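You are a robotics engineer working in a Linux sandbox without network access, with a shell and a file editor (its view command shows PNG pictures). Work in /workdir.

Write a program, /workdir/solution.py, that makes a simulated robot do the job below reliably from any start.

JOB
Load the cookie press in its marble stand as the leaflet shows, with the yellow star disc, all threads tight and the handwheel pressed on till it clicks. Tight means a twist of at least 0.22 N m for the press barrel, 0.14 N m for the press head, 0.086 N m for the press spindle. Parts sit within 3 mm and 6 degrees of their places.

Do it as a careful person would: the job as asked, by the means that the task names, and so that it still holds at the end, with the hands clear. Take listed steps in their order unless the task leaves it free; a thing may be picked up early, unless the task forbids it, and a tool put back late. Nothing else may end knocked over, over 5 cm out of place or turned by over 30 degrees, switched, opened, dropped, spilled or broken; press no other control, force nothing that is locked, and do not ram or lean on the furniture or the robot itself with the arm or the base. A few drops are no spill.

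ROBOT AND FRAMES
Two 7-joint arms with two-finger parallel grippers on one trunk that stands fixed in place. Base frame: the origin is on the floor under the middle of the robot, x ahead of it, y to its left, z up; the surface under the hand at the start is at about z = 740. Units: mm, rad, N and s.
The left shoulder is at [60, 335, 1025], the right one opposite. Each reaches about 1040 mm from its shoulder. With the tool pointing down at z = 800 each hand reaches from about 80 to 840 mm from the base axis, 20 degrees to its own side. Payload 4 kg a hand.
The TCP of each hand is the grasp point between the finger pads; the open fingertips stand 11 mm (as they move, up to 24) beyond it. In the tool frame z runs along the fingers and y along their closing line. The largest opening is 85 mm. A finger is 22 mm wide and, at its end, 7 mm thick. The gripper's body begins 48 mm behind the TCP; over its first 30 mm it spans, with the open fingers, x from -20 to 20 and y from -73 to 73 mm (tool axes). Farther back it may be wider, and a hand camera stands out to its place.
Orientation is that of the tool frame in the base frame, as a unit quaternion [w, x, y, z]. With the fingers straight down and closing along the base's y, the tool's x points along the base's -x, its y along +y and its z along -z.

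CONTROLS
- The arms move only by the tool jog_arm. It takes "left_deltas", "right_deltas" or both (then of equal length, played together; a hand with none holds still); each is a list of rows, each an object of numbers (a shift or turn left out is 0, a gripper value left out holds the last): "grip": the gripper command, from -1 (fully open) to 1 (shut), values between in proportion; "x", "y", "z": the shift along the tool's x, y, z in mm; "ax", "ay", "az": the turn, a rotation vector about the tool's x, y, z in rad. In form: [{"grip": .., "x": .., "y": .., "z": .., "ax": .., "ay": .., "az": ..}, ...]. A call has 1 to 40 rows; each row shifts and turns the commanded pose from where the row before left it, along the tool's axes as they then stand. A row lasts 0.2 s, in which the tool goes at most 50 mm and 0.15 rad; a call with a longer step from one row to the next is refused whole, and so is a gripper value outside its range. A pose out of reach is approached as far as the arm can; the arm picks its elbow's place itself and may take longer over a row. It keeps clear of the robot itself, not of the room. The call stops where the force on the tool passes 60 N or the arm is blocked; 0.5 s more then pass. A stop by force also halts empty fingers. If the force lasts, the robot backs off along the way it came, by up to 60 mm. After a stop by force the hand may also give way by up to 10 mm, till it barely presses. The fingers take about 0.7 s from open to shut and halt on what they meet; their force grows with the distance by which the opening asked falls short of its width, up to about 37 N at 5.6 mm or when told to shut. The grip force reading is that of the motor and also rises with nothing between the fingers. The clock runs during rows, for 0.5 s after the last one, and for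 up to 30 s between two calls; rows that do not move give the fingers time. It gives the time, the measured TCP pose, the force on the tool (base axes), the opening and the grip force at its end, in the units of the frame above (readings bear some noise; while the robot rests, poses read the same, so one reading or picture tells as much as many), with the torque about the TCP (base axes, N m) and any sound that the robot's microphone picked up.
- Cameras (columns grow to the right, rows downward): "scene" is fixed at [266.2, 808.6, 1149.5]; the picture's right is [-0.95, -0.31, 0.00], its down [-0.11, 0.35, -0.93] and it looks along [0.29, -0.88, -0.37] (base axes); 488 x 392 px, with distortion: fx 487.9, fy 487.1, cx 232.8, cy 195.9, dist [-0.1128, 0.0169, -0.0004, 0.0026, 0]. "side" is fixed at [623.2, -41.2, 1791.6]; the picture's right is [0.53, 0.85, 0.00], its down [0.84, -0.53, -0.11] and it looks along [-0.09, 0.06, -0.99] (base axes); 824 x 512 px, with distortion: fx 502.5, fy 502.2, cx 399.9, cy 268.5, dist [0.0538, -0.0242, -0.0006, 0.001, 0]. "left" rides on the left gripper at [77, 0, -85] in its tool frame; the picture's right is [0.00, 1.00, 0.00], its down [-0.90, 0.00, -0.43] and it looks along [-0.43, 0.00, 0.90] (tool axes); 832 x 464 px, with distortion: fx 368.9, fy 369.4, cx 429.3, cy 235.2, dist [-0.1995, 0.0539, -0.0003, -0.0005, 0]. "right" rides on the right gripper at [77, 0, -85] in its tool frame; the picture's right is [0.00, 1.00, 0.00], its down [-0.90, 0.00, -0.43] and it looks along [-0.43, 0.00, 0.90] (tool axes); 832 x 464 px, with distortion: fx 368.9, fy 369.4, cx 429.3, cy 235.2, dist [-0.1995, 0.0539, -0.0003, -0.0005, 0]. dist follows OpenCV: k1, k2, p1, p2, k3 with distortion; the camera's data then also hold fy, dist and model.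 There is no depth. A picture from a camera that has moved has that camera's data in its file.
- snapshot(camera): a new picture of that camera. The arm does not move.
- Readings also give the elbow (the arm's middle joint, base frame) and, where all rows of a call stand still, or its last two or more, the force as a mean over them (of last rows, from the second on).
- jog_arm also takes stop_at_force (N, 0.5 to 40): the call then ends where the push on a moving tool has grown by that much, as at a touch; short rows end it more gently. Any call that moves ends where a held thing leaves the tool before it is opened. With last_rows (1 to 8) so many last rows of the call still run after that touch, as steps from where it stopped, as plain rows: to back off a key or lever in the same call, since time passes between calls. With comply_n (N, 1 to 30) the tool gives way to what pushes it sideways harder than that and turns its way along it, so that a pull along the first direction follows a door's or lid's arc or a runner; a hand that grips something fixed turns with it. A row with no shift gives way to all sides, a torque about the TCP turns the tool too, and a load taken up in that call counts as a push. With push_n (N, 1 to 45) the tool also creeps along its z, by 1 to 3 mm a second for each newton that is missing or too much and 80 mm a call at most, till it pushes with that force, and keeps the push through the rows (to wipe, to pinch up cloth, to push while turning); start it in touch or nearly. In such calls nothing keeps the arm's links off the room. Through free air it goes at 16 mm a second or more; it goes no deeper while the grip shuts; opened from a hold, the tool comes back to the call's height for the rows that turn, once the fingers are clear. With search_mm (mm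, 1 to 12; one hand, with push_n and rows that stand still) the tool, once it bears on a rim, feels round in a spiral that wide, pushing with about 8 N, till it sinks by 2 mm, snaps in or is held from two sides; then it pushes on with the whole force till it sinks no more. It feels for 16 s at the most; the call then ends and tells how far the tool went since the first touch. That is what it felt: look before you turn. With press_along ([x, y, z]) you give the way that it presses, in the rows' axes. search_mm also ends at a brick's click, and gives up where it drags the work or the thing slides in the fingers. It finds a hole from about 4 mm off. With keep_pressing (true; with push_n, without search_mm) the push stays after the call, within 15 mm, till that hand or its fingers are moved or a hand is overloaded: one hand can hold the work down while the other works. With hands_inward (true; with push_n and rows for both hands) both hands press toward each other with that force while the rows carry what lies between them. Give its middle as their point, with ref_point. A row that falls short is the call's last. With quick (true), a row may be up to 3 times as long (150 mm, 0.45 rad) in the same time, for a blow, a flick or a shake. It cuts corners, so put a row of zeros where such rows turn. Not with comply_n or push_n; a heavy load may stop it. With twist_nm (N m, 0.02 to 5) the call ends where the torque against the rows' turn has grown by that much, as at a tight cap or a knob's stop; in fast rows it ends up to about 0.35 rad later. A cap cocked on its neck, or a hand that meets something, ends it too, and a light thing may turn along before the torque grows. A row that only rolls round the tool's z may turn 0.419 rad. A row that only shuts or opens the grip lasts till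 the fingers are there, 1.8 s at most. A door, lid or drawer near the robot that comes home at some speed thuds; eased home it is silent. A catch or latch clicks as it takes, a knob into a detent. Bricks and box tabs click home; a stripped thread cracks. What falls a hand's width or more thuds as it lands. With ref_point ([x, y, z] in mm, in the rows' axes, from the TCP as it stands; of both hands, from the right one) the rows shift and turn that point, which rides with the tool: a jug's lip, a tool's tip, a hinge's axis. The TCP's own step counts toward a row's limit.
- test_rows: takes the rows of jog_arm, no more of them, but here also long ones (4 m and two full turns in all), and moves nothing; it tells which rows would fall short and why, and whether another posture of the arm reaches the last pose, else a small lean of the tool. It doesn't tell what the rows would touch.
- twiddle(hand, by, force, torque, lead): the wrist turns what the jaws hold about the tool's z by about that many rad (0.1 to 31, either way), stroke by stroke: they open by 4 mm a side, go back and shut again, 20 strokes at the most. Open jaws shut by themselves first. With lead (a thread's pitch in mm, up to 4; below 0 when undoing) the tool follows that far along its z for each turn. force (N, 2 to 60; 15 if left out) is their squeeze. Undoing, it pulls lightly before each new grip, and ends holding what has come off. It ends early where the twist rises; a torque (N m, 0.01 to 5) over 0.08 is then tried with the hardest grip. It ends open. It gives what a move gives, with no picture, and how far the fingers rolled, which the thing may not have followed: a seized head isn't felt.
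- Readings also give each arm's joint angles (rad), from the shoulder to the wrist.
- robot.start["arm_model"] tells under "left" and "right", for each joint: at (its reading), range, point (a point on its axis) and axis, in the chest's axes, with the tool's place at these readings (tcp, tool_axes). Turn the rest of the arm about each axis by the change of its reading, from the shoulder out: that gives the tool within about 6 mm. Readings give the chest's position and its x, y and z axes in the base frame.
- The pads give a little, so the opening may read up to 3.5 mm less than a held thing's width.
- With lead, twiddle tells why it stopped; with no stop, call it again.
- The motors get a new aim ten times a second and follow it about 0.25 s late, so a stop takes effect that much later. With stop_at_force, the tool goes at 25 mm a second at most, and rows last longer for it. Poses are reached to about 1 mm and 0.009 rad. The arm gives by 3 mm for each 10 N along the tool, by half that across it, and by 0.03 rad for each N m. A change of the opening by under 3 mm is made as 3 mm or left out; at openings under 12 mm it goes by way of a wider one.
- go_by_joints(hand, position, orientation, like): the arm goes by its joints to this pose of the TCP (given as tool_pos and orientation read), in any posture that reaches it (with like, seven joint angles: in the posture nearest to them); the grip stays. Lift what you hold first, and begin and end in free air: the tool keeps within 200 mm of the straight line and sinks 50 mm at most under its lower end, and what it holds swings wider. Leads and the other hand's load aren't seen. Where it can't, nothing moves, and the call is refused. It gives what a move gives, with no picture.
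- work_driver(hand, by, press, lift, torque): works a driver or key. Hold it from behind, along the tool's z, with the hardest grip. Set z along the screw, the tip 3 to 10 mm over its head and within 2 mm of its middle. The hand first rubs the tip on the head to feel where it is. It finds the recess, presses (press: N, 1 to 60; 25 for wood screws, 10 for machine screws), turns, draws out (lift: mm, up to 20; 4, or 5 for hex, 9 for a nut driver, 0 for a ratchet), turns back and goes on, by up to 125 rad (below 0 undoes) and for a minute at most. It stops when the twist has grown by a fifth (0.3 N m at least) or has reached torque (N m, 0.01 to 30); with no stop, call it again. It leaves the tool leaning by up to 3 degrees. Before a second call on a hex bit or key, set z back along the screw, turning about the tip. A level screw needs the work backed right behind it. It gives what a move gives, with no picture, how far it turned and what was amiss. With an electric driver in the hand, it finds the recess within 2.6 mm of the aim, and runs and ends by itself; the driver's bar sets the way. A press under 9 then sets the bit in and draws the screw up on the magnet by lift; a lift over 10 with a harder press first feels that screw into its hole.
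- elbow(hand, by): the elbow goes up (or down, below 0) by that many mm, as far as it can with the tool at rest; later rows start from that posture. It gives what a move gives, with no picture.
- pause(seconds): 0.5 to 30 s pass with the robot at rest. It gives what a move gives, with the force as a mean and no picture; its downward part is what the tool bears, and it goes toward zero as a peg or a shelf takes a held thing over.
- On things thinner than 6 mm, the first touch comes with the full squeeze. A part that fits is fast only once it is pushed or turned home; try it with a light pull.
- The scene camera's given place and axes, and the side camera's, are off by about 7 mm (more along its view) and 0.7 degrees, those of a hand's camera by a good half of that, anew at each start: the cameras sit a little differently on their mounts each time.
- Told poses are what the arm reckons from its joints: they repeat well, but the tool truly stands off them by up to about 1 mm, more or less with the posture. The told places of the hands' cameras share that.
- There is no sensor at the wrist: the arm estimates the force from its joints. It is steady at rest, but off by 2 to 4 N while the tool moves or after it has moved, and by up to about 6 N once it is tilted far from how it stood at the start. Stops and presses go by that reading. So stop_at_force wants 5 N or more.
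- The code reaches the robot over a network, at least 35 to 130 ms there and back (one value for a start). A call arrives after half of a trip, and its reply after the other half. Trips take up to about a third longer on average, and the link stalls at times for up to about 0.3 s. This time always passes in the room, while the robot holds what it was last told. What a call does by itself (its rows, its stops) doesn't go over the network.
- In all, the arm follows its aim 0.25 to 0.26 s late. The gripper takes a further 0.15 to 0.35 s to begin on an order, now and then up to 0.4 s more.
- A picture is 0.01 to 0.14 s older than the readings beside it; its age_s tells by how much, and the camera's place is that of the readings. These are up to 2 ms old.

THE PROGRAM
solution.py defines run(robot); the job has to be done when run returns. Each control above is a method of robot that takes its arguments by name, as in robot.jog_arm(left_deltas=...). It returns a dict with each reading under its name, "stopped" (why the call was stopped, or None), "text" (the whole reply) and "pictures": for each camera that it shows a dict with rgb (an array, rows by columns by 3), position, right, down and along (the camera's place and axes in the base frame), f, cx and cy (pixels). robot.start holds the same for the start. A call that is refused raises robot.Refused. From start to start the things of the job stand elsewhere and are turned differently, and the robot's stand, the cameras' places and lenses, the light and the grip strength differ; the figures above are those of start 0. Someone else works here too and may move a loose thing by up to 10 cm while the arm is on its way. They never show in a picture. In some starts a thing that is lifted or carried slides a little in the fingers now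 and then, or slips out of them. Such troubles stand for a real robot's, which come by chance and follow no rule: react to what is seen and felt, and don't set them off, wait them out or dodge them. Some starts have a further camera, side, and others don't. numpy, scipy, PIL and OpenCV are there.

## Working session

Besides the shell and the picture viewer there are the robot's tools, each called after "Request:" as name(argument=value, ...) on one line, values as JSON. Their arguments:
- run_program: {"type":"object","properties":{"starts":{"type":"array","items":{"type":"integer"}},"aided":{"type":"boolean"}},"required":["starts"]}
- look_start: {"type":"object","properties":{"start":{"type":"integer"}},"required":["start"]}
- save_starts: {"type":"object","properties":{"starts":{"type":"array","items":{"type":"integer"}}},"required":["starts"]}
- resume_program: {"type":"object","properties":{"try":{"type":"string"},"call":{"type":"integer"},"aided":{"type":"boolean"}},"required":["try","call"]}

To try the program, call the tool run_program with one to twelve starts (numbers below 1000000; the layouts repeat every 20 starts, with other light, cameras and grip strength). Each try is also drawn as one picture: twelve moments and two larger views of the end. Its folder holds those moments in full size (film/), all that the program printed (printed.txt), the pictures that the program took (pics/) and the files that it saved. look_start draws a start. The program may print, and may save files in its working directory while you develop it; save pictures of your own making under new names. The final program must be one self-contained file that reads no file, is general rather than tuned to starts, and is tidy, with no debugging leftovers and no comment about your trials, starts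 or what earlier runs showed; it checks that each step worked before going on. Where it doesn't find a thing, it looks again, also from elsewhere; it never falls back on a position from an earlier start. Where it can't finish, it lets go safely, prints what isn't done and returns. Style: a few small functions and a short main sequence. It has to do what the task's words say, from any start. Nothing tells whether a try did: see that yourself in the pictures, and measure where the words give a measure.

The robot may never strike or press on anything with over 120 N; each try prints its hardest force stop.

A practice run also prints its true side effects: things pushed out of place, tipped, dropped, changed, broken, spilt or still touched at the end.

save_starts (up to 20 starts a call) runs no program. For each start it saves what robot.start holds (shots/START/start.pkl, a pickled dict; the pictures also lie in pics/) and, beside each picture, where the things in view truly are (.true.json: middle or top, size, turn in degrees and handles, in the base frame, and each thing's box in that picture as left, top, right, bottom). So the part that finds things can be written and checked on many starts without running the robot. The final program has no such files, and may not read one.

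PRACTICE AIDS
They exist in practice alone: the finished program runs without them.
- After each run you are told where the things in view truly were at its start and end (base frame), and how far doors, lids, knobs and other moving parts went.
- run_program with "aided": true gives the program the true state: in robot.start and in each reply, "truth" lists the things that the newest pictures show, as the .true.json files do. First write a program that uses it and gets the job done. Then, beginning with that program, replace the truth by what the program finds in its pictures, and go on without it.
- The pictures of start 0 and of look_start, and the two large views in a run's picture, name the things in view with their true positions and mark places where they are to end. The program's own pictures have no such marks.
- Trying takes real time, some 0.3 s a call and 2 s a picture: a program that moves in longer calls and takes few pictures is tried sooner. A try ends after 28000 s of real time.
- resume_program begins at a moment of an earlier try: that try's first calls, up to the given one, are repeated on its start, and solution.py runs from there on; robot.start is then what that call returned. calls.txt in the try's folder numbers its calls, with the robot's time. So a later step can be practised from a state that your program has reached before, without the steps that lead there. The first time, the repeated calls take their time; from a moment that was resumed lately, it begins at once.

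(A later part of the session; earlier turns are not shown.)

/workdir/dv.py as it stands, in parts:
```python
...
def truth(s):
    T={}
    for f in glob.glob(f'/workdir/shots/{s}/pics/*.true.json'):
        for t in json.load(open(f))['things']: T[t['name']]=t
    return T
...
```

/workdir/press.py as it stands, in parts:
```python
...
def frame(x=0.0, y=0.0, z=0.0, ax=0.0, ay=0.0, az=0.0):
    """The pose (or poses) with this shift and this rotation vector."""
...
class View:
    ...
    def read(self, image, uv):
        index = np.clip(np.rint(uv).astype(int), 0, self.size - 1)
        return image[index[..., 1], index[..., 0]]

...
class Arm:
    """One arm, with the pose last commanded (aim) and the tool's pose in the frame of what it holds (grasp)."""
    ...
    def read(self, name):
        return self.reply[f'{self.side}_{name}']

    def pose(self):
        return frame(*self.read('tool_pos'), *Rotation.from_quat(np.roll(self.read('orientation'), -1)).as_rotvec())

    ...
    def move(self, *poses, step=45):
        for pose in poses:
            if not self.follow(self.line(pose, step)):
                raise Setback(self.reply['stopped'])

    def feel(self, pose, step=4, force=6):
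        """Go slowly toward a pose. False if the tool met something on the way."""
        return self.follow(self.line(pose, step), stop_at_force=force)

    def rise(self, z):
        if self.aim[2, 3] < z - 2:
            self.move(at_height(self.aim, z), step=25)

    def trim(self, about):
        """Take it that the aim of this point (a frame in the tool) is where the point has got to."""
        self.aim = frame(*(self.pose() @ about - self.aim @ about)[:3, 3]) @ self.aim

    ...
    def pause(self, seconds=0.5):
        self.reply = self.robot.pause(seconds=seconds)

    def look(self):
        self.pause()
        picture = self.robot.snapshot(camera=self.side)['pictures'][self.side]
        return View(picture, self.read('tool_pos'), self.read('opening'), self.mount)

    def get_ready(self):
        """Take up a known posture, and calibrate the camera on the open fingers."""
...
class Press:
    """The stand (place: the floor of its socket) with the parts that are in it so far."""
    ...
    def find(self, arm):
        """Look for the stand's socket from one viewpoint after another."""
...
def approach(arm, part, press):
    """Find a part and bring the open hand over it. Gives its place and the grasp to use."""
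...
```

Request:
run_program(starts=[7])

```text
start 7: the program ran to its end; ended at 344 s after 377 calls; force stops 0; side effects: press vanilla broken; press cherry broken; picture: runs/012_start7/film.png
truly, at the start (base frame, mm): marble stand middle [742.0, -2.0, 756.0], turned -167.0 degrees; nose ring middle [584.0, 212.0, 756.0], turned -96.0 degrees; star disc middle [569.0, -290.0, 758.0], turned -86.0 degrees; cocoa dough middle [694.0, -282.0, 757.0], turned -86.0 degrees; vanilla dough middle [699.0, -362.0, 757.0], turned -86.0 degrees; cherry dough middle [689.0, -202.0, 757.0], turned -86.0 degrees; press piston middle [658.0, 204.0, 762.0], turned -96.0 degrees; press barrel middle [733.0, 196.0, 801.0], turned -96.0 degrees; press head middle [647.0, 281.0, 757.0], turned -96.0 degrees; press spindle middle [748.0, 330.0, 791.0], turned -96.0 degrees; press handwheel middle [595.0, 357.0, 758.0], turned -96.0 degrees; flower disc middle [564.0, -210.0, 758.0], turned -86.0 degrees; press tray middle [666.0, 274.0, 762.0], turned -96.0 degrees; diamond disc middle [575.0, -370.0, 758.0], turned -86.0 degrees; dough tray middle [644.0, -285.0, 748.0], turned -86.0 degrees
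truly, at the end (base frame, mm): marble stand middle [742.0, -2.0, 756.0], turned -167.0 degrees; nose ring middle [584.0, 212.0, 756.0], turned -96.0 degrees; star disc middle [569.0, -290.0, 758.0], turned -86.0 degrees; cocoa dough middle [695.0, -282.0, 757.0], turned -86.0 degrees; vanilla dough middle [649.0, -323.0, 757.0], turned -89.0 degrees; cherry dough middle [689.0, -202.0, 757.0], turned -86.0 degrees; press piston middle [658.0, 204.0, 762.0], turned -96.0 degrees; press barrel middle [733.0, 196.0, 801.0], turned -96.0 degrees; press head middle [647.0, 281.0, 757.0], turned -96.0 degrees; press spindle middle [748.0, 330.0, 791.0], turned -96.0 degrees; press handwheel middle [595.0, 357.0, 758.0], turned -96.0 degrees; dough tray middle [644.0, -285.0, 748.0], turned -86.0 degrees; flower disc middle [564.0, -210.0, 758.0], turned -86.0 degrees; diamond disc middle [574.0, -370.0, 758.0], turned -86.0 degrees; press tray middle [666.0, 274.0, 762.0], turned -96.0 degrees; leaflet middle [956.0, -95.0, 873.0], turned -91.0 degrees
0 | 1.2:32.4/2.0 2.4:32.4/2.4 3.5:32.4/1.4
cocoa dough 1.2:41.3/0.1 | 1.2:30.8/3.2 2.3:30.8/3.7 3.5:30.8/3.0
cocoa dough 1.2:41.7/0.1 | 1.2:32.4/1.9 2.3:32.4/2.0 3.5:32.4/2.2
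 148.7 [22] scan vanilla dough 0 (699.7 -362.4 742.5 yaw 0.0) 0.75
 156.9 [27] hover vanilla dough [-2.20 -9.73 0.34 | 0.00 -0.00 -0.00] 0.11
 160.8 [31] scan vanilla dough 1 (647.3 -323.0 743.3 yaw 0.0) 0.76
 168.4 [36] hover vanilla dough [-0.75 -0.11 0.52 | -0.00 0.00 -0.00] 0.78
vanilla dough 29.2:42.1/0.0 | 1.4:32.8/1.7 2.6:32.8/2.1 3.7:32.8/1.6
vanilla dough 1.2:41.7/0.2 | 1.4:30.8/3.5 2.5:31.2/4.0 3.7:31.2/3.6
vanilla dough 1.2:41.7/0.0 | 1.4:32.4/2.3 2.5:32.4/2.3 3.7:32.4/2.3
vanilla dough 1.2:42.1/0.0 | 1.2:32.8/2.1 2.3:32.8/2.0 3.5:32.8/2.0
vanilla dough 1.2:41.7/0.1 | 1.3:30.8/3.6 2.5:30.8/4.3 3.7:30.8/3.8
vanilla dough 1.2:41.7/0.2 | 1.3:32.4/2.4 2.5:32.4/2.2 3.7:32.4/2.5
vanilla dough 1.1:42.1/0.1 | 1.4:32.4/1.8 2.6:32.4/1.3 3.7:32.4/2.2
vanilla dough 1.2:41.3/0.1 | 1.4:30.8/4.0 2.6:30.8/3.5 3.7:30.8/4.3
vanilla dough 1.2:41.7/0.1 | 1.6:31.2/3.3 2.8:31.2/3.2 3.9:31.2/3.3
vanilla dough 1.0:42.1/0.1 | 1.4:32.4/2.4 2.5:32.4/1.7 3.7:32.4/1.9
vanilla dough 1.0:41.3/0.0 | 2.2:31.6/0.0 3.4:32.0/0.8 4.6:31.6/1.0 STOP
vanilla dough 1.2:41.7/0.1 | 1.3:32.0/0.7 2.5:32.0/0.9 3.6:32.0/1.4
vanilla dough 1.2:42.1/0.0 | 1.4:32.0/1.1 2.6:32.0/1.1 3.7:32.0/1.7
vanilla dough 1.2:42.1/0.1 | 1.4:32.0/0.2 2.6:32.0/0.8 3.7:32.0/0.1
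 245.6 [43] scan cherry dough 0 (688.1 -202.9 745.6 yaw -0.0) 0.78
 255.0 [48] hover cherry dough [0.30 0.77 0.40 | -0.00 0.00 -0.00] 0.74
cherry dough 19.0:41.3/0.0 | 3.2:32.4/0.0 4.4:32.4/0.2 5.6:32.4/0.2 STOP
cherry dough 1.2:41.3/0.0 | 2.3:32.4/0.0 3.5:32.4/0.0 4.7:32.4/0.1
cherry dough 1.2:41.3/0.0 | 2.3:32.4/0.0 3.5:32.4/0.0 4.7:32.4/0.0
cherry dough 1.1:41.7/0.1 | 2.4:32.4/0.0 3.6:32.4/0.1 4.7:32.4/0.0
cherry dough 1.2:41.7/0.2 | 2.4:32.4/0.1 3.5:32.4/0.2 4.7:32.4/0.1
cherry dough 1.2:41.7/0.0 | 2.4:32.4/0.1 3.5:32.4/0.0 4.7:32.4/0.0
cherry dough 1.0:41.7/0.2 | 2.4:31.6/0.7 3.5:31.6/0.4 4.7:31.6/0.0
cherry dough 1.4:41.7/0.0 | 2.4:32.0/0.3 3.5:32.0/1.3 4.7:32.0/0.7
cherry dough 1.2:41.7/0.0 | 2.4:32.0/0.0 3.5:32.0/0.8 4.7:32.0/0.5
cherry dough 1.2:42.1/0.0 | 2.3:32.0/0.4 3.5:32.0/0.3 4.7:32.0/0.9
cherry dough 1.1:42.1/0.1 | 2.4:32.0/0.7 3.6:32.0/0.8 4.7:32.0/0.4
cherry dough 1.2:42.1/0.0 | 2.4:32.0/0.3 3.6:32.0/0.0 4.7:32.0/0.2
cherry dough 1.2:42.1/0.2 | 2.4:32.0/0.2 3.6:32.0/0.0 4.7:32.0/0.0
cherry dough 1.2:42.1/0.1 | 2.4:32.0/0.0 3.5:32.0/0.0 4.7:32.0/0.1
```

```bash
cd /workdir && head -34 runs/012_start7/printed.txt | cut -c1-260
```

```text
   3.6 [4] calibrate right [-3.85 -1.45 1.47 | -0.50 0.40 -0.15] 0.93
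   6.5 [7] find stand (743.0 -2.5 760.4 yaw -16.7) 0.81
dict_keys(['stopped', 'text', 'every row is in reach', 'pictures'])
air 1.2:32.4/0.1 2.3:32.4/0.1 3.5:32.4/0.0
air 1.2:32.4/0.0 2.3:32.4/0.1 3.5:32.4/0.1
air 1.1:32.4/0.0 2.3:32.4/0.2 3.5:32.4/0.0
air 1.2:32.4/0.0 2.4:32.4/0.1 3.5:32.4/0.0
air 1.2:32.4/0.1 2.4:32.4/0.1 3.5:32.4/0.0
air 1.2:32.4/0.2 2.4:32.4/0.0 3.5:32.4/0.0
air 1.2:32.4/0.0 2.3:32.4/0.0 3.5:32.4/0.1
air 1.2:32.4/0.1 2.3:32.4/0.1 3.5:32.4/0.1
air 1.2:32.4/0.0 2.3:32.4/0.1 3.5:32.4/0.0
air 1.1:32.4/0.1 2.3:32.4/0.0 3.5:32.4/0.1
air 1.2:32.4/0.0 2.4:32.4/0.1 3.5:32.4/0.0
air 1.2:32.4/0.0 2.4:32.4/0.1 3.5:32.4/0.1
  66.4 [10] scan cocoa dough 0 (694.9 -282.2 742.8 yaw 0.0) 0.81
  74.8 [15] hover cocoa dough [-0.79 -0.05 0.30 | 0.00 -0.00 -0.00] 0.74
cocoa dough 15.5:41.3/0.1 | 1.1:30.8/5.4 2.3:30.8/4.1 3.5:30.8/4.0
cocoa dough 1.1:41.7/0.0 | 1.2:30.0/7.9 2.4:30.0/5.4 3.5:30.0/5.2
cocoa dough 1.2:41.7/0.1 | 1.2:32.0/1.4 2.4:32.4/2.1 3.5:32.4/2.4
cocoa dough 1.2:42.1/0.1 | 1.2:32.4/1.4 2.4:32.4/1.4 3.5:32.4/1.3
cocoa dough 1.0:41.3/0.1 | 1.2:30.8/4.2 2.3:30.8/4.2 3.5:30.8/3.8
cocoa dough 1.2:41.7/0.1 | 1.2:30.8/4.7 2.3:30.8/3.8 3.5:30.8/3.2
cocoa dough 1.2:41.7/0.1 | 1.2:32.0/1.8 2.4:32.0/2.3 3.6:32.0/1.9
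cocoa dough 1.2:42.1/0.0 | 1.0:32.4/1.9 2.1:32.4/2.0 3.3:32.4/2.1
cocoa dough 1.2:41.3/0.1 | 1.1:30.8/5.1 2.3:30.8/3.9 3.5:30.8/3.9
cocoa dough 1.1:41.7/0.0 | 1.2:30.8/4.5 2.4:30.8/3.3 3.5:30.8/4.0
cocoa dough 1.2:41.7/0.1 | 1.2:32.0/2.0 2.4:32.4/1.7 3.5:32.4/2.4
cocoa dough 1.2:42.1/0.0 | 1.2:32.4/2.0 2.4:32.4/2.4 3.5:32.4/1.4
cocoa dough 1.2:41.3/0.1 | 1.2:30.8/3.2 2.3:30.8/3.7 3.5:30.8/3.0
cocoa dough 1.2:41.7/0.1 | 1.2:32.4/1.9 2.3:32.4/2.0 3.5:32.4/2.2
 148.7 [22] scan vanilla dough 0 (699.7 -362.4 742.5 yaw 0.0) 0.75
 156.9 [27] hover vanilla dough [-2.20 -9.73 0.34 | 0.00 -0.00 -0.00] 0.11
 160.8 [31] scan vanilla dough 1 (647.3 -323.0 743.3 yaw 0.0) 0.76
```

```bash
cd /workdir && cat > solution.py <<'E'
import sys; sys.path.insert(0,'/workdir')
import dev, press as P, numpy as np
def g(o): return float(1-o/42.5)
T=[0]
def rd(r):
    s='%.1f:%.1f/%.1f%s'%(r['time']-T[0],r['right_opening'],r['right_finger_force'],'!' if r['stopped'] else ''); T[0]=r['time']; return s
def grip(robot,o): return rd(robot.r.jog_arm(right_deltas=[{'grip':g(o)}]))
def wait(robot): return rd(robot.r.pause(seconds=0.5))
def main(robot):
    arm=P.Arm(robot,'right'); arm.get_ready(); press=P.Press(); press.find(arm)
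    for i in range(12): print('air',' | '.join(grip(robot,41)+' '+grip(robot,32) for k in range(6)))
    for part in P.DOUGHS:
        place,grasp=P.approach(arm,part,press)
        over=P.frame(z=22)@place@grasp
        arm.move(over); arm.trim(np.eye(4))
        if part is P.COCOA:
            arm.grip(36.5); arm.pause(); arm.feel(place@grasp,force=8)
            for i in range(15): print(part.name,' | '.join(grip(robot,33.3)+' '+wait(robot)+' '+grip(robot,36.5) for k in range(4)))
        if part is P.VANILLA:
            arm.grip(32.5); arm.pause()
            for i in range(8):
                arm.move(place@grasp,step=3); a=rd(arm.reply),arm.read('wrist_force'),wait(robot)
                arm.move(P.frame(z=22)@arm.aim,step=6); v=arm.look(); t=robot.truth[part.name]
                print(part.name,a,rd(arm.reply),t['centre'],t['tilt'])
                arm.move(place@grasp,step=6); arm.grip(45); arm.move(over,step=8); arm.grip(32.5); arm.pause()
        if part is P.CHERRY:
            arm.feel(place@grasp,force=8)
            for i in range(10): print(part.name,' | '.join(grip(robot,33)+' '+wait(robot)+' '+grip(robot,54) for k in range(4)))
        arm.grip(55); arm.aim=arm.pose(); arm.rise(900)
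def run(robot): dev.run(robot,main)
E
```

```text
(no output)
```

Request:
run_program(starts=[7], aided=true)

```text
start 7: the program ran to its end; ended at 693 s after 570 calls; force stops 0; side effects: none; picture: runs/013_start7/film.png
truly, at the start (base frame, mm): marble stand middle [742.0, -2.0, 756.0], turned -167.0 degrees; nose ring middle [584.0, 212.0, 756.0], turned -96.0 degrees; star disc middle [569.0, -290.0, 758.0], turned -86.0 degrees; cocoa dough middle [694.0, -282.0, 757.0], turned -86.0 degrees; vanilla dough middle [699.0, -362.0, 757.0], turned -86.0 degrees; cherry dough middle [689.0, -202.0, 757.0], turned -86.0 degrees; press piston middle [658.0, 204.0, 762.0], turned -96.0 degrees; press barrel middle [733.0, 196.0, 801.0], turned -96.0 degrees; press head middle [647.0, 281.0, 757.0], turned -96.0 degrees; press spindle middle [748.0, 330.0, 791.0], turned -96.0 degrees; press handwheel middle [595.0, 357.0, 758.0], turned -96.0 degrees; flower disc middle [564.0, -210.0, 758.0], turned -86.0 degrees; press tray middle [666.0, 274.0, 762.0], turned -96.0 degrees; diamond disc middle [575.0, -370.0, 758.0], turned -86.0 degrees; dough tray middle [644.0, -285.0, 748.0], turned -86.0 degrees
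truly, at the end (base frame, mm): marble stand middle [742.0, -2.0, 756.0], turned -167.0 degrees; nose ring middle [584.0, 212.0, 756.0], turned -96.0 degrees; star disc middle [569.0, -290.0, 758.0], turned -86.0 degrees; cocoa dough middle [695.0, -282.0, 757.0], turned -86.0 degrees; vanilla dough middle [717.0, -367.0, 757.0], turned -81.0 degrees; cherry dough middle [691.0, -202.0, 757.0], turned -79.0 degrees; press piston middle [658.0, 204.0, 762.0], turned -96.0 degrees; press barrel middle [733.0, 196.0, 801.0], turned -96.0 degrees; press head middle [647.0, 281.0, 757.0], turned -96.0 degrees; press spindle middle [748.0, 330.0, 791.0], turned -96.0 degrees; press handwheel middle [595.0, 357.0, 758.0], turned -96.0 degrees; dough tray middle [644.0, -285.0, 748.0], turned -86.0 degrees; flower disc middle [564.0, -210.0, 758.0], turned -86.0 degrees; diamond disc middle [575.0, -370.0, 758.0], turned -86.0 degrees; press tray middle [666.0, 274.0, 762.0], turned -96.0 degrees; leaflet middle [956.0, -95.0, 873.0], turned -91.0 degrees
ugh ('9.1:33.5/2.1', [0.3, 1.9, 7.2], '1.1:33.5/2.5') 2.5:32.8/0.0 [704.0, -363.0, 757.0] 0
vanilla dough ('8.7:32.8/3.0', [-2.0, 1.6, 8.1], '1.1:33.1/2.9') 2.5:32.0/0.0 [707.0, -364.0, 757.0] 0
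vanilla dough ('9.2:33.1/2.0', [-1.1, -0.4, 6.6], '1.1:33.1/2.3') 2.4:32.4/0.1 [709.0, -365.0, 757.0] 0
vanilla dough ('9.3:33.1/2.7', [-1.0, 0.7, 6.2], '1.1:33.5/2.8') 2.5:32.8/0.1 [711.0, -365.0, 757.0] 0
vanilla dough ('9.1:32.8/2.3', [0.3, 1.7, 5.6], '1.1:32.8/2.6') 2.5:32.0/0.0 [713.0, -366.0, 757.0] 0
vanilla dough ('9.1:32.8/2.1', [-1.6, 1.7, 2.8], '1.1:33.1/2.2') 2.5:32.4/0.0 [716.0, -366.0, 757.0] 0
 533.1 [109] scan cherry dough 0 (689.1 -202.6 744.7 yaw -0.0) 0.79
 541.0 [114] hover cherry dough [-0.41 0.40 0.65 | 0.00 0.00 -0.00] 0.76
cherry dough 23.5:31.6/3.9 1.1:32.0/3.7 1.5:54.2/0.0 | 1.6:32.0/3.2 1.1:32.0/3.0 1.2:54.2/0.1 | 1.2:33.1/1.5 1.0:33.1/1.7 1.4:53.8/0.1 | 1.2:33.1/1.1 1.1:33.5/1.4 1.2:53.8/0.1
cherry dough 1.3:33.5/1.1 1.1:33.5/1.3 1.2:54.2/0.1 | 1.6:31.6/3.2 1.1:31.6/3.3 1.1:54.2/0.1 | 1.4:30.8/4.6 1.1:30.8/4.6 1.2:54.2/0.1 | 1.6:30.8/4.8 1.0:30.8/4.6 1.4:54.2/0.2
cherry dough 1.4:31.6/3.1 1.1:31.6/3.8 1.4:54.2/0.2 | 1.2:31.6/4.0 1.0:31.6/3.5 1.4:54.2/0.1 | 1.6:31.6/2.5 1.1:31.6/3.1 1.2:54.2/0.0 | 1.1:31.6/3.3 1.1:32.0/3.3 1.4:54.2/0.0
cherry dough 1.2:31.6/3.4 1.1:32.0/2.9 1.3:54.2/0.1 | 1.4:33.1/1.3 1.1:33.1/1.7 1.6:53.8/0.0 | 1.2:33.1/1.4 1.1:33.1/1.8 1.1:53.8/0.0 | 1.4:33.5/1.3 1.1:33.5/1.4 1.2:54.2/0.1
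cherry dough 1.6:30.8/4.0 1.0:30.8/4.1 1.4:54.2/0.1 | 1.2:30.4/25.6 1.1:33.1/0.0 1.4:53.8/0.1 | 1.1:33.1/0.1 1.1:33.1/0.0 1.2:53.8/0.0 | 1.4:33.1/0.1 1.1:33.1/0.1 1.4:53.8/0.2
cherry dough 1.3:33.1/0.1 1.1:33.1/0.1 1.2:53.8/0.1 | 1.2:33.1/0.0 1.1:33.1/0.1 1.3:53.8/0.1 | 1.2:33.1/0.0 1.1:33.1/0.1 1.2:53.8/0.1 | 1.4:33.1/0.1 1.0:33.1/0.1 1.2:53.8/0.0
cherry dough 1.2:33.1/0.0 1.1:33.1/0.0 1.4:53.8/0.1 | 1.2:33.1/0.0 1.0:33.1/0.1 1.2:53.8/0.0 | 1.2:33.1/0.1 1.1:33.1/0.1 1.2:53.8/0.1 | 1.1:33.1/0.2 1.1:33.1/0.1 1.2:53.8/0.0
cherry dough 1.2:33.1/0.0 1.1:33.1/0.1 1.3:53.8/0.0 | 1.2:33.1/0.0 1.1:33.1/0.0 1.4:53.8/0.1 | 1.2:33.1/0.1 1.0:33.1/0.0 1.2:53.8/0.2 | 1.2:33.1/0.1 1.1:33.1/0.1 1.2:53.8/0.2
cherry dough 1.1:33.1/0.1 1.1:33.1/0.0 1.4:53.8/0.2 | 1.2:33.1/0.2 1.1:33.1/0.1 1.3:53.8/0.0 | 1.4:33.1/0.1 1.1:33.1/0.2 1.2:53.8/0.0 | 1.2:33.1/0.0 1.1:33.1/0.0 1.3:53.8/0.0
cherry dough 1.4:33.1/0.0 1.1:33.1/0.0 1.2:53.8/0.0 | 1.2:32.8/0.0 1.1:32.8/0.0 1.3:53.8/0.0 | 1.4:32.8/0.0 1.2:32.8/0.0 1.3:53.8/0.1 | 1.4:32.8/0.1 1.1:32.8/0.0 1.2:53.8/0.0
```

```bash
cd /workdir; cat runs/013_start7/printed.txt | cut -c1-220
```

```text
   3.5 [4] calibrate right [-3.84 -1.48 1.47 | -0.52 0.39 -0.15] 0.92
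   6.5 [7] find stand (743.5 -2.6 760.6 yaw -16.6) 0.81
air 9.1:41.3/0.0 1.1:32.4/0.0 | 1.2:41.3/0.0 1.2:32.4/0.1 | 1.2:41.3/0.1 1.2:32.4/0.0 | 1.1:41.3/0.0 1.2:32.4/0.0 | 1.2:41.3/0.1 1.2:32.4/0.1 | 1.2:41.3/0.0 1.2:32.4/0.0
air 1.1:41.3/0.0 1.2:32.4/0.0 | 1.2:41.3/0.1 1.2:32.4/0.1 | 1.2:41.3/0.0 1.1:32.4/0.1 | 1.2:41.3/0.0 1.2:32.4/0.1 | 1.2:41.3/0.0 1.2:32.4/0.1 | 1.1:41.3/0.0 1.2:32.4/0.1
air 1.2:41.3/0.0 1.2:32.4/0.0 | 1.2:41.3/0.1 1.1:32.4/0.1 | 1.2:41.3/0.1 1.2:32.4/0.0 | 1.0:41.3/0.0 1.0:32.4/0.0 | 1.2:41.3/0.1 1.1:32.4/0.0 | 1.2:41.3/0.0 1.2:32.4/0.0
air 1.2:41.3/0.1 1.2:32.4/0.0 | 1.1:41.3/0.1 1.2:32.4/0.0 | 1.2:41.3/0.0 1.2:32.4/0.0 | 1.2:41.3/0.1 1.2:32.4/0.0 | 1.1:41.3/0.1 1.2:32.4/0.0 | 1.2:41.3/0.1 1.2:32.4/0.1
air 1.2:41.3/0.1 0.9:32.4/0.0 | 1.2:41.3/0.1 1.2:32.4/0.1 | 1.2:41.3/0.0 1.2:32.4/0.1 | 1.0:41.3/0.0 1.1:32.4/0.0 | 1.2:41.3/0.0 1.2:32.4/0.0 | 1.0:41.3/0.2 1.2:32.4/0.0
air 1.1:41.3/0.1 1.2:32.4/0.1 | 1.0:41.3/0.1 1.2:32.4/0.0 | 1.2:41.3/0.0 1.2:32.4/0.1 | 1.1:41.3/0.0 1.2:32.4/0.0 | 1.2:41.3/0.1 1.2:32.4/0.1 | 0.9:41.3/0.0 1.2:32.4/0.1
air 1.2:41.3/0.1 1.2:32.4/0.1 | 1.2:41.3/0.1 1.1:32.4/0.0 | 1.2:41.3/0.0 1.2:32.4/0.1 | 1.2:41.3/0.1 1.2:32.4/0.1 | 1.2:41.3/0.0 1.1:32.4/0.1 | 1.4:41.3/0.0 1.2:32.4/0.1
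air 1.0:41.3/0.0 1.2:32.4/0.1 | 0.9:41.3/0.1 1.4:32.4/0.0 | 1.2:41.3/0.1 1.2:32.4/0.1 | 1.2:41.3/0.0 1.2:32.4/0.1 | 1.1:41.3/0.1 1.2:32.4/0.0 | 1.2:41.3/0.0 1.2:32.4/0.0
air 1.1:41.3/0.0 1.2:32.4/0.1 | 1.2:41.3/0.0 1.2:32.4/0.1 | 1.0:41.3/0.0 1.2:32.4/0.1 | 1.1:41.3/0.0 1.2:32.4/0.0 | 1.2:41.3/0.1 1.2:32.4/0.1 | 1.0:41.3/0.0 1.1:32.4/0.0
air 1.2:41.3/0.0 1.2:32.4/0.1 | 1.2:41.7/0.1 1.2:32.4/0.1 | 1.1:41.7/0.1 1.2:32.4/0.0 | 1.0:41.7/0.1 1.0:32.4/0.1 | 1.2:41.7/0.1 1.2:32.4/0.0 | 1.1:41.7/0.0 1.2:32.4/0.1
air 1.0:41.7/0.1 1.2:32.4/0.0 | 1.2:41.7/0.0 1.1:32.4/0.1 | 1.2:41.7/0.1 1.2:32.4/0.2 | 1.2:41.7/0.0 1.0:32.4/0.1 | 0.9:41.7/0.0 1.2:32.4/0.0 | 1.2:41.7/0.1 1.4:32.4/0.0
air 1.2:41.7/0.1 1.2:32.4/0.1 | 1.1:41.7/0.1 1.2:32.4/0.1 | 1.0:41.7/0.0 1.2:32.4/0.0 | 1.1:41.7/0.1 1.2:32.4/0.2 | 1.2:41.7/0.0 1.2:32.4/0.1 | 1.2:41.7/0.0 1.2:32.4/0.1
 177.8 [10] scan cocoa dough 0 (695.2 -282.4 743.1 yaw 0.0) 0.79
 186.1 [15] hover cocoa dough [-1.10 -0.02 0.21 | 0.00 0.00 -0.00] 0.74
cocoa dough 17.4:33.5/0.9 1.0:33.5/1.2 1.3:36.7/0.0 | 1.3:33.9/1.1 1.1:33.9/1.4 1.3:36.7/0.0 | 1.2:32.0/1.8 1.1:32.0/2.4 1.2:36.7/0.0 | 1.2:33.1/1.2 1.1:33.1/1.1 1.3:35.9/0.0
cocoa dough 1.3:33.5/1.4 1.1:33.5/1.3 1.3:36.3/0.0 | 1.2:33.5/0.8 1.1:33.5/1.5 1.3:36.3/0.1 | 1.3:33.9/1.2 1.1:33.9/1.1 1.3:36.7/0.0 | 1.2:31.6/2.4 1.1:31.6/2.4 1.0:36.3/0.1
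cocoa dough 1.3:33.9/1.2 1.0:33.9/0.3 1.3:36.7/0.1 | 1.3:32.0/2.3 1.1:32.0/2.1 1.2:36.7/0.0 | 1.3:31.6/2.7 1.0:31.6/2.6 1.2:36.3/0.2 | 1.3:33.9/1.0 1.1:33.9/0.6 1.3:36.7/0.1
cocoa dough 1.3:26.5/12.7 1.0:33.9/0.0 1.3:37.1/0.0 | 1.3:33.1/0.0 1.1:33.1/0.0 1.3:35.9/0.2 | 1.2:33.1/0.1 1.1:33.1/0.1 1.3:35.9/0.1 | 1.3:33.1/0.1 1.1:33.1/0.0 1.3:35.9/0.0
cocoa dough 1.2:33.1/0.1 1.1:33.1/0.1 1.3:35.9/0.1 | 1.3:33.1/0.1 1.1:33.1/0.1 1.2:35.9/0.1 | 1.3:33.1/0.0 1.1:33.1/0.1 1.3:35.9/0.0 | 1.3:33.1/0.0 1.1:33.1/0.0 1.2:35.9/0.0
cocoa dough 1.3:33.1/0.1 1.1:33.1/0.1 1.3:35.9/0.0 | 1.3:33.1/0.1 1.1:33.1/0.1 1.2:35.9/0.1 | 1.3:33.1/0.0 1.1:33.1/0.1 1.3:35.9/0.0 | 1.3:33.1/0.1 1.1:33.1/0.1 1.2:35.9/0.1
cocoa dough 1.3:33.1/0.1 1.1:33.1/0.1 1.3:35.9/0.1 | 1.3:33.1/0.1 1.0:33.1/0.2 1.3:35.9/0.1 | 1.3:33.1/0.0 1.1:33.1/0.0 1.3:35.9/0.1 | 1.2:33.1/0.0 1.1:33.1/0.3 1.3:35.9/0.2
cocoa dough 1.3:33.1/0.0 1.1:33.1/0.0 1.2:35.9/0.0 | 1.3:33.1/0.0 1.1:33.1/0.1 1.3:35.9/0.0 | 1.3:33.1/0.2 1.1:33.1/0.1 1.2:35.9/0.0 | 1.3:33.1/0.0 1.1:33.1/0.0 1.3:35.9/0.1
cocoa dough 1.3:33.1/0.1 1.0:33.1/0.1 1.3:35.9/0.0 | 1.3:33.1/0.1 1.1:33.1/0.2 1.3:35.9/0.1 | 1.3:33.1/0.1 1.0:33.1/0.0 1.3:35.9/0.0 | 1.3:33.1/0.0 1.1:33.1/0.2 1.3:35.9/0.0
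cocoa dough 1.2:33.1/0.1 1.1:33.1/0.0 1.3:35.9/0.1 | 1.3:33.1/0.0 1.1:33.1/0.1 1.2:35.9/0.2 | 1.3:33.1/0.0 1.1:33.1/0.0 1.3:35.9/0.1 | 1.3:33.1/0.1 1.0:33.1/0.1 1.3:35.9/0.1
cocoa dough 1.3:33.1/0.1 1.1:33.1/0.0 1.3:35.9/0.1 | 1.2:33.1/0.1 1.1:33.1/0.0 1.3:35.9/0.1 | 1.3:33.1/0.0 1.1:33.1/0.0 1.3:35.9/0.1 | 1.3:33.1/0.1 1.1:33.1/0.0 1.2:35.9/0.0
cocoa dough 1.3:33.1/0.1 1.1:33.1/0.1 1.3:35.9/0.1 | 1.3:33.1/0.1 1.0:33.1/0.1 1.3:35.9/0.1 | 1.3:33.1/0.2 1.1:33.1/0.1 1.3:35.9/0.2 | 1.2:33.1/0.1 1.1:33.1/0.1 1.3:35.9/0.0
cocoa dough 1.3:33.1/0.0 1.1:33.1/0.0 1.2:35.9/0.0 | 1.3:33.1/0.1 1.1:33.1/0.1 1.3:35.9/0.1 | 1.3:33.1/0.1 1.0:33.1/0.0 1.3:35.9/0.1 | 1.3:33.1/0.0 1.1:33.1/0.1 1.4:35.9/0.1
cocoa dough 1.3:33.1/0.1 1.1:33.1/0.0 1.3:35.9/0.0 | 1.3:33.1/0.1 1.0:33.1/0.0 1.3:35.9/0.1 | 1.3:33.1/0.0 1.1:33.1/0.1 1.3:35.9/0.2 | 1.2:33.1/0.0 1.1:33.1/0.2 1.3:35.9/0.1
cocoa dough 1.5:33.1/0.1 1.1:33.1/0.2 1.2:35.9/0.1 | 1.3:33.1/0.0 1.1:33.1/0.1 1.3:35.9/0.2 | 1.3:33.1/0.1 1.1:33.1/0.0 1.2:35.9/0.0 | 1.3:33.1/0.1 1.1:33.1/0.0 1.3:35.9/0.1
 415.4 [24] scan vanilla dough 0 (699.8 -362.5 742.2 yaw 0.0) 0.72
 423.6 [29] hover vanilla dough [-1.21 0.33 0.37 | 0.00 0.00 -0.00] 0.80
vanilla dough ('19.4:33.1/3.2', [-1.6, 0.8, 7.7], '1.1:33.1/3.6') 2.5:32.0/0.1 [700.0, -363.0, 757.0] 0
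vanilla dough ('9.1:33.1/3.1', [-3.0, -0.3, 6.8], '1.1:33.5/2.4') 2.5:32.4/0.0 [702.0, -363.0, 757.0] 0
vanilla dough ('9.1:33.5/2.1', [0.3, 1.9, 7.2], '1.1:33.5/2.5') 2.5:32.8/0.0 [704.0, -363.0, 757.0] 0
vanilla dough ('8.7:32.8/3.0', [-2.0, 1.6, 8.1], '1.1:33.1/2.9') 2.5:32.0/0.0 [707.0, -364.0, 757.0] 0
vanilla dough ('9.2:33.1/2.0', [-1.1, -0.4, 6.6], '1.1:33.1/2.3') 2.4:32.4/0.1 [709.0, -365.0, 757.0] 0
vanilla dough ('9.3:33.1/2.7', [-1.0, 0.7, 6.2], '1.1:33.5/2.8') 2.5:32.8/0.1 [711.0, -365.0, 757.0] 0
vanilla dough ('9.1:32.8/2.3', [0.3, 1.7, 5.6], '1.1:32.8/2.6') 2.5:32.0/0.0 [713.0, -366.0, 757.0] 0
vanilla dough ('9.1:32.8/2.1', [-1.6, 1.7, 2.8], '1.1:33.1/2.2') 2.5:32.4/0.0 [716.0, -366.0, 757.0] 0
 533.1 [109] scan cherry dough 0 (689.1 -202.6 744.7 yaw -0.0) 0.79
 541.0 [114] hover cherry dough [-0.41 0.40 0.65 | 0.00 0.00 -0.00] 0.76
cherry dough 23.5:31.6/3.9 1.1:32.0/3.7 1.5:54.2/0.0 | 1.6:32.0/3.2 1.1:32.0/3.0 1.2:54.2/0.1 | 1.2:33.1/1.5 1.0:33.1/1.7 1.4:53.8/0.1 | 1.2:33.1/1.1 1.1:33.5/1.4 1.2:53.8/0.1
cherry dough 1.3:33.5/1.1 1.1:33.5/1.3 1.2:54.2/0.1 | 1.6:31.6/3.2 1.1:31.6/3.3 1.1:54.2/0.1 | 1.4:30.8/4.6 1.1:30.8/4.6 1.2:54.2/0.1 | 1.6:30.8/4.8 1.0:30.8/4.6 1.4:54.2/0.2
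cherry dough 1.4:31.6/3.1 1.1:31.6/3.8 1.4:54.2/0.2 | 1.2:31.6/4.0 1.0:31.6/3.5 1.4:54.2/0.1 | 1.6:31.6/2.5 1.1:31.6/3.1 1.2:54.2/0.0 | 1.1:31.6/3.3 1.1:32.0/3.3 1.4:54.2/0.0
cherry dough 1.2:31.6/3.4 1.1:32.0/2.9 1.3:54.2/0.1 | 1.4:33.1/1.3 1.1:33.1/1.7 1.6:53.8/0.0 | 1.2:33.1/1.4 1.1:33.1/1.8 1.1:53.8/0.0 | 1.4:33.5/1.3 1.1:33.5/1.4 1.2:54.2/0.1
cherry dough 1.6:30.8/4.0 1.0:30.8/4.1 1.4:54.2/0.1 | 1.2:30.4/25.6 1.1:33.1/0.0 1.4:53.8/0.1 | 1.1:33.1/0.1 1.1:33.1/0.0 1.2:53.8/0.0 | 1.4:33.1/0.1 1.1:33.1/0.1 1.4:53.8/0.2
cherry dough 1.3:33.1/0.1 1.1:33.1/0.1 1.2:53.8/0.1 | 1.2:33.1/0.0 1.1:33.1/0.1 1.3:53.8/0.1 | 1.2:33.1/0.0 1.1:33.1/0.1 1.2:53.8/0.1 | 1.4:33.1/0.1 1.0:33.1/0.1 1.2:53.8/0.0
cherry dough 1.2:33.1/0.0 1.1:33.1/0.0 1.4:53.8/0.1 | 1.2:33.1/0.0 1.0:33.1/0.1 1.2:53.8/0.0 | 1.2:33.1/0.1 1.1:33.1/0.1 1.2:53.8/0.1 | 1.1:33.1/0.2 1.1:33.1/0.1 1.2:53.8/0.0
cherry dough 1.2:33.1/0.0 1.1:33.1/0.1 1.3:53.8/0.0 | 1.2:33.1/0.0 1.1:33.1/0.0 1.4:53.8/0.1 | 1.2:33.1/0.1 1.0:33.1/0.0 1.2:53.8/0.2 | 1.2:33.1/0.1 1.1:33.1/0.1 1.2:53.8/0.2
cherry dough 1.1:33.1/0.1 1.1:33.1/0.0 1.4:53.8/0.2 | 1.2:33.1/0.2 1.1:33.1/0.1 1.3:53.8/0.0 | 1.4:33.1/0.1 1.1:33.1/0.2 1.2:53.8/0.0 | 1.2:33.1/0.0 1.1:33.1/0.0 1.3:53.8/0.0
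cherry dough 1.4:33.1/0.0 1.1:33.1/0.0 1.2:53.8/0.0 | 1.2:32.8/0.0 1.1:32.8/0.0 1.3:53.8/0.0 | 1.4:32.8/0.0 1.2:32.8/0.0 1.3:53.8/0.1 | 1.4:32.8/0.1 1.1:32.8/0.0 1.2:53.8/0.0
```

```bash
cd /workdir && cat > solution.py <<'E'
import sys; sys.path.insert(0,'/workdir')
import dev, press as P, numpy as np
def g(o): return float(1-o/42.5)
T=[0]
def rd(r):
    s='%.1f:%.1f/%.1f%s'%(r['time']-T[0],r['right_opening'],r['right_finger_force'],'!' if r['stopped'] else ''); T[0]=r['time']; return s
def grip(robot,o): return rd(robot.r.jog_arm(right_deltas=[{'grip':g(o)}]))
def two(robot,a,b): return rd(robot.r.jog_arm(right_deltas=[{'grip':g(a),'z':.01},{'grip':g(b),'z':-.01},{},{}]))
def wait(robot): return rd(robot.r.pause(seconds=0.5))
def main(robot):
    arm=P.Arm(robot,'right'); arm.get_ready(); press=P.Press(); press.find(arm)
    for a in (35.5,35,34.5,34,33.5): print('air step',a,grip(robot,45),grip(robot,36),grip(robot,a),wait(robot))
    for b in (33.5,34,34.4,34.8,35.5): print('air two',b,grip(robot,41),two(robot,33,b),wait(robot),grip(robot,41),grip(robot,33),grip(robot,b))
    for part in P.DOUGHS:
        place,grasp=P.approach(arm,part,press)
        over=P.frame(z=22)@place@grasp
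        arm.move(over); arm.trim(np.eye(4)); arm.feel(place@grasp,force=8)
        if part is P.COCOA:
            for i in range(10): print(part.name,' | '.join(grip(robot,41)+' '+two(robot,33,34.2) for k in range(4)))
        if part is P.VANILLA:
            for i in range(8): print(part.name,' | '.join(grip(robot,41)+' '+grip(robot,36.2)+' '+grip(robot,34.4)+' '+wait(robot) for k in range(3)))
        if part is P.CHERRY:
            for i in range(10): print(part.name,' | '.join(grip(robot,41)+' '+grip(robot,33.8)+' '+wait(robot) for k in range(4)))
        arm.grip(55); arm.aim=arm.pose(); arm.rise(900)
def run(robot): dev.run(robot,main)
E
```

```text
(no output)
```

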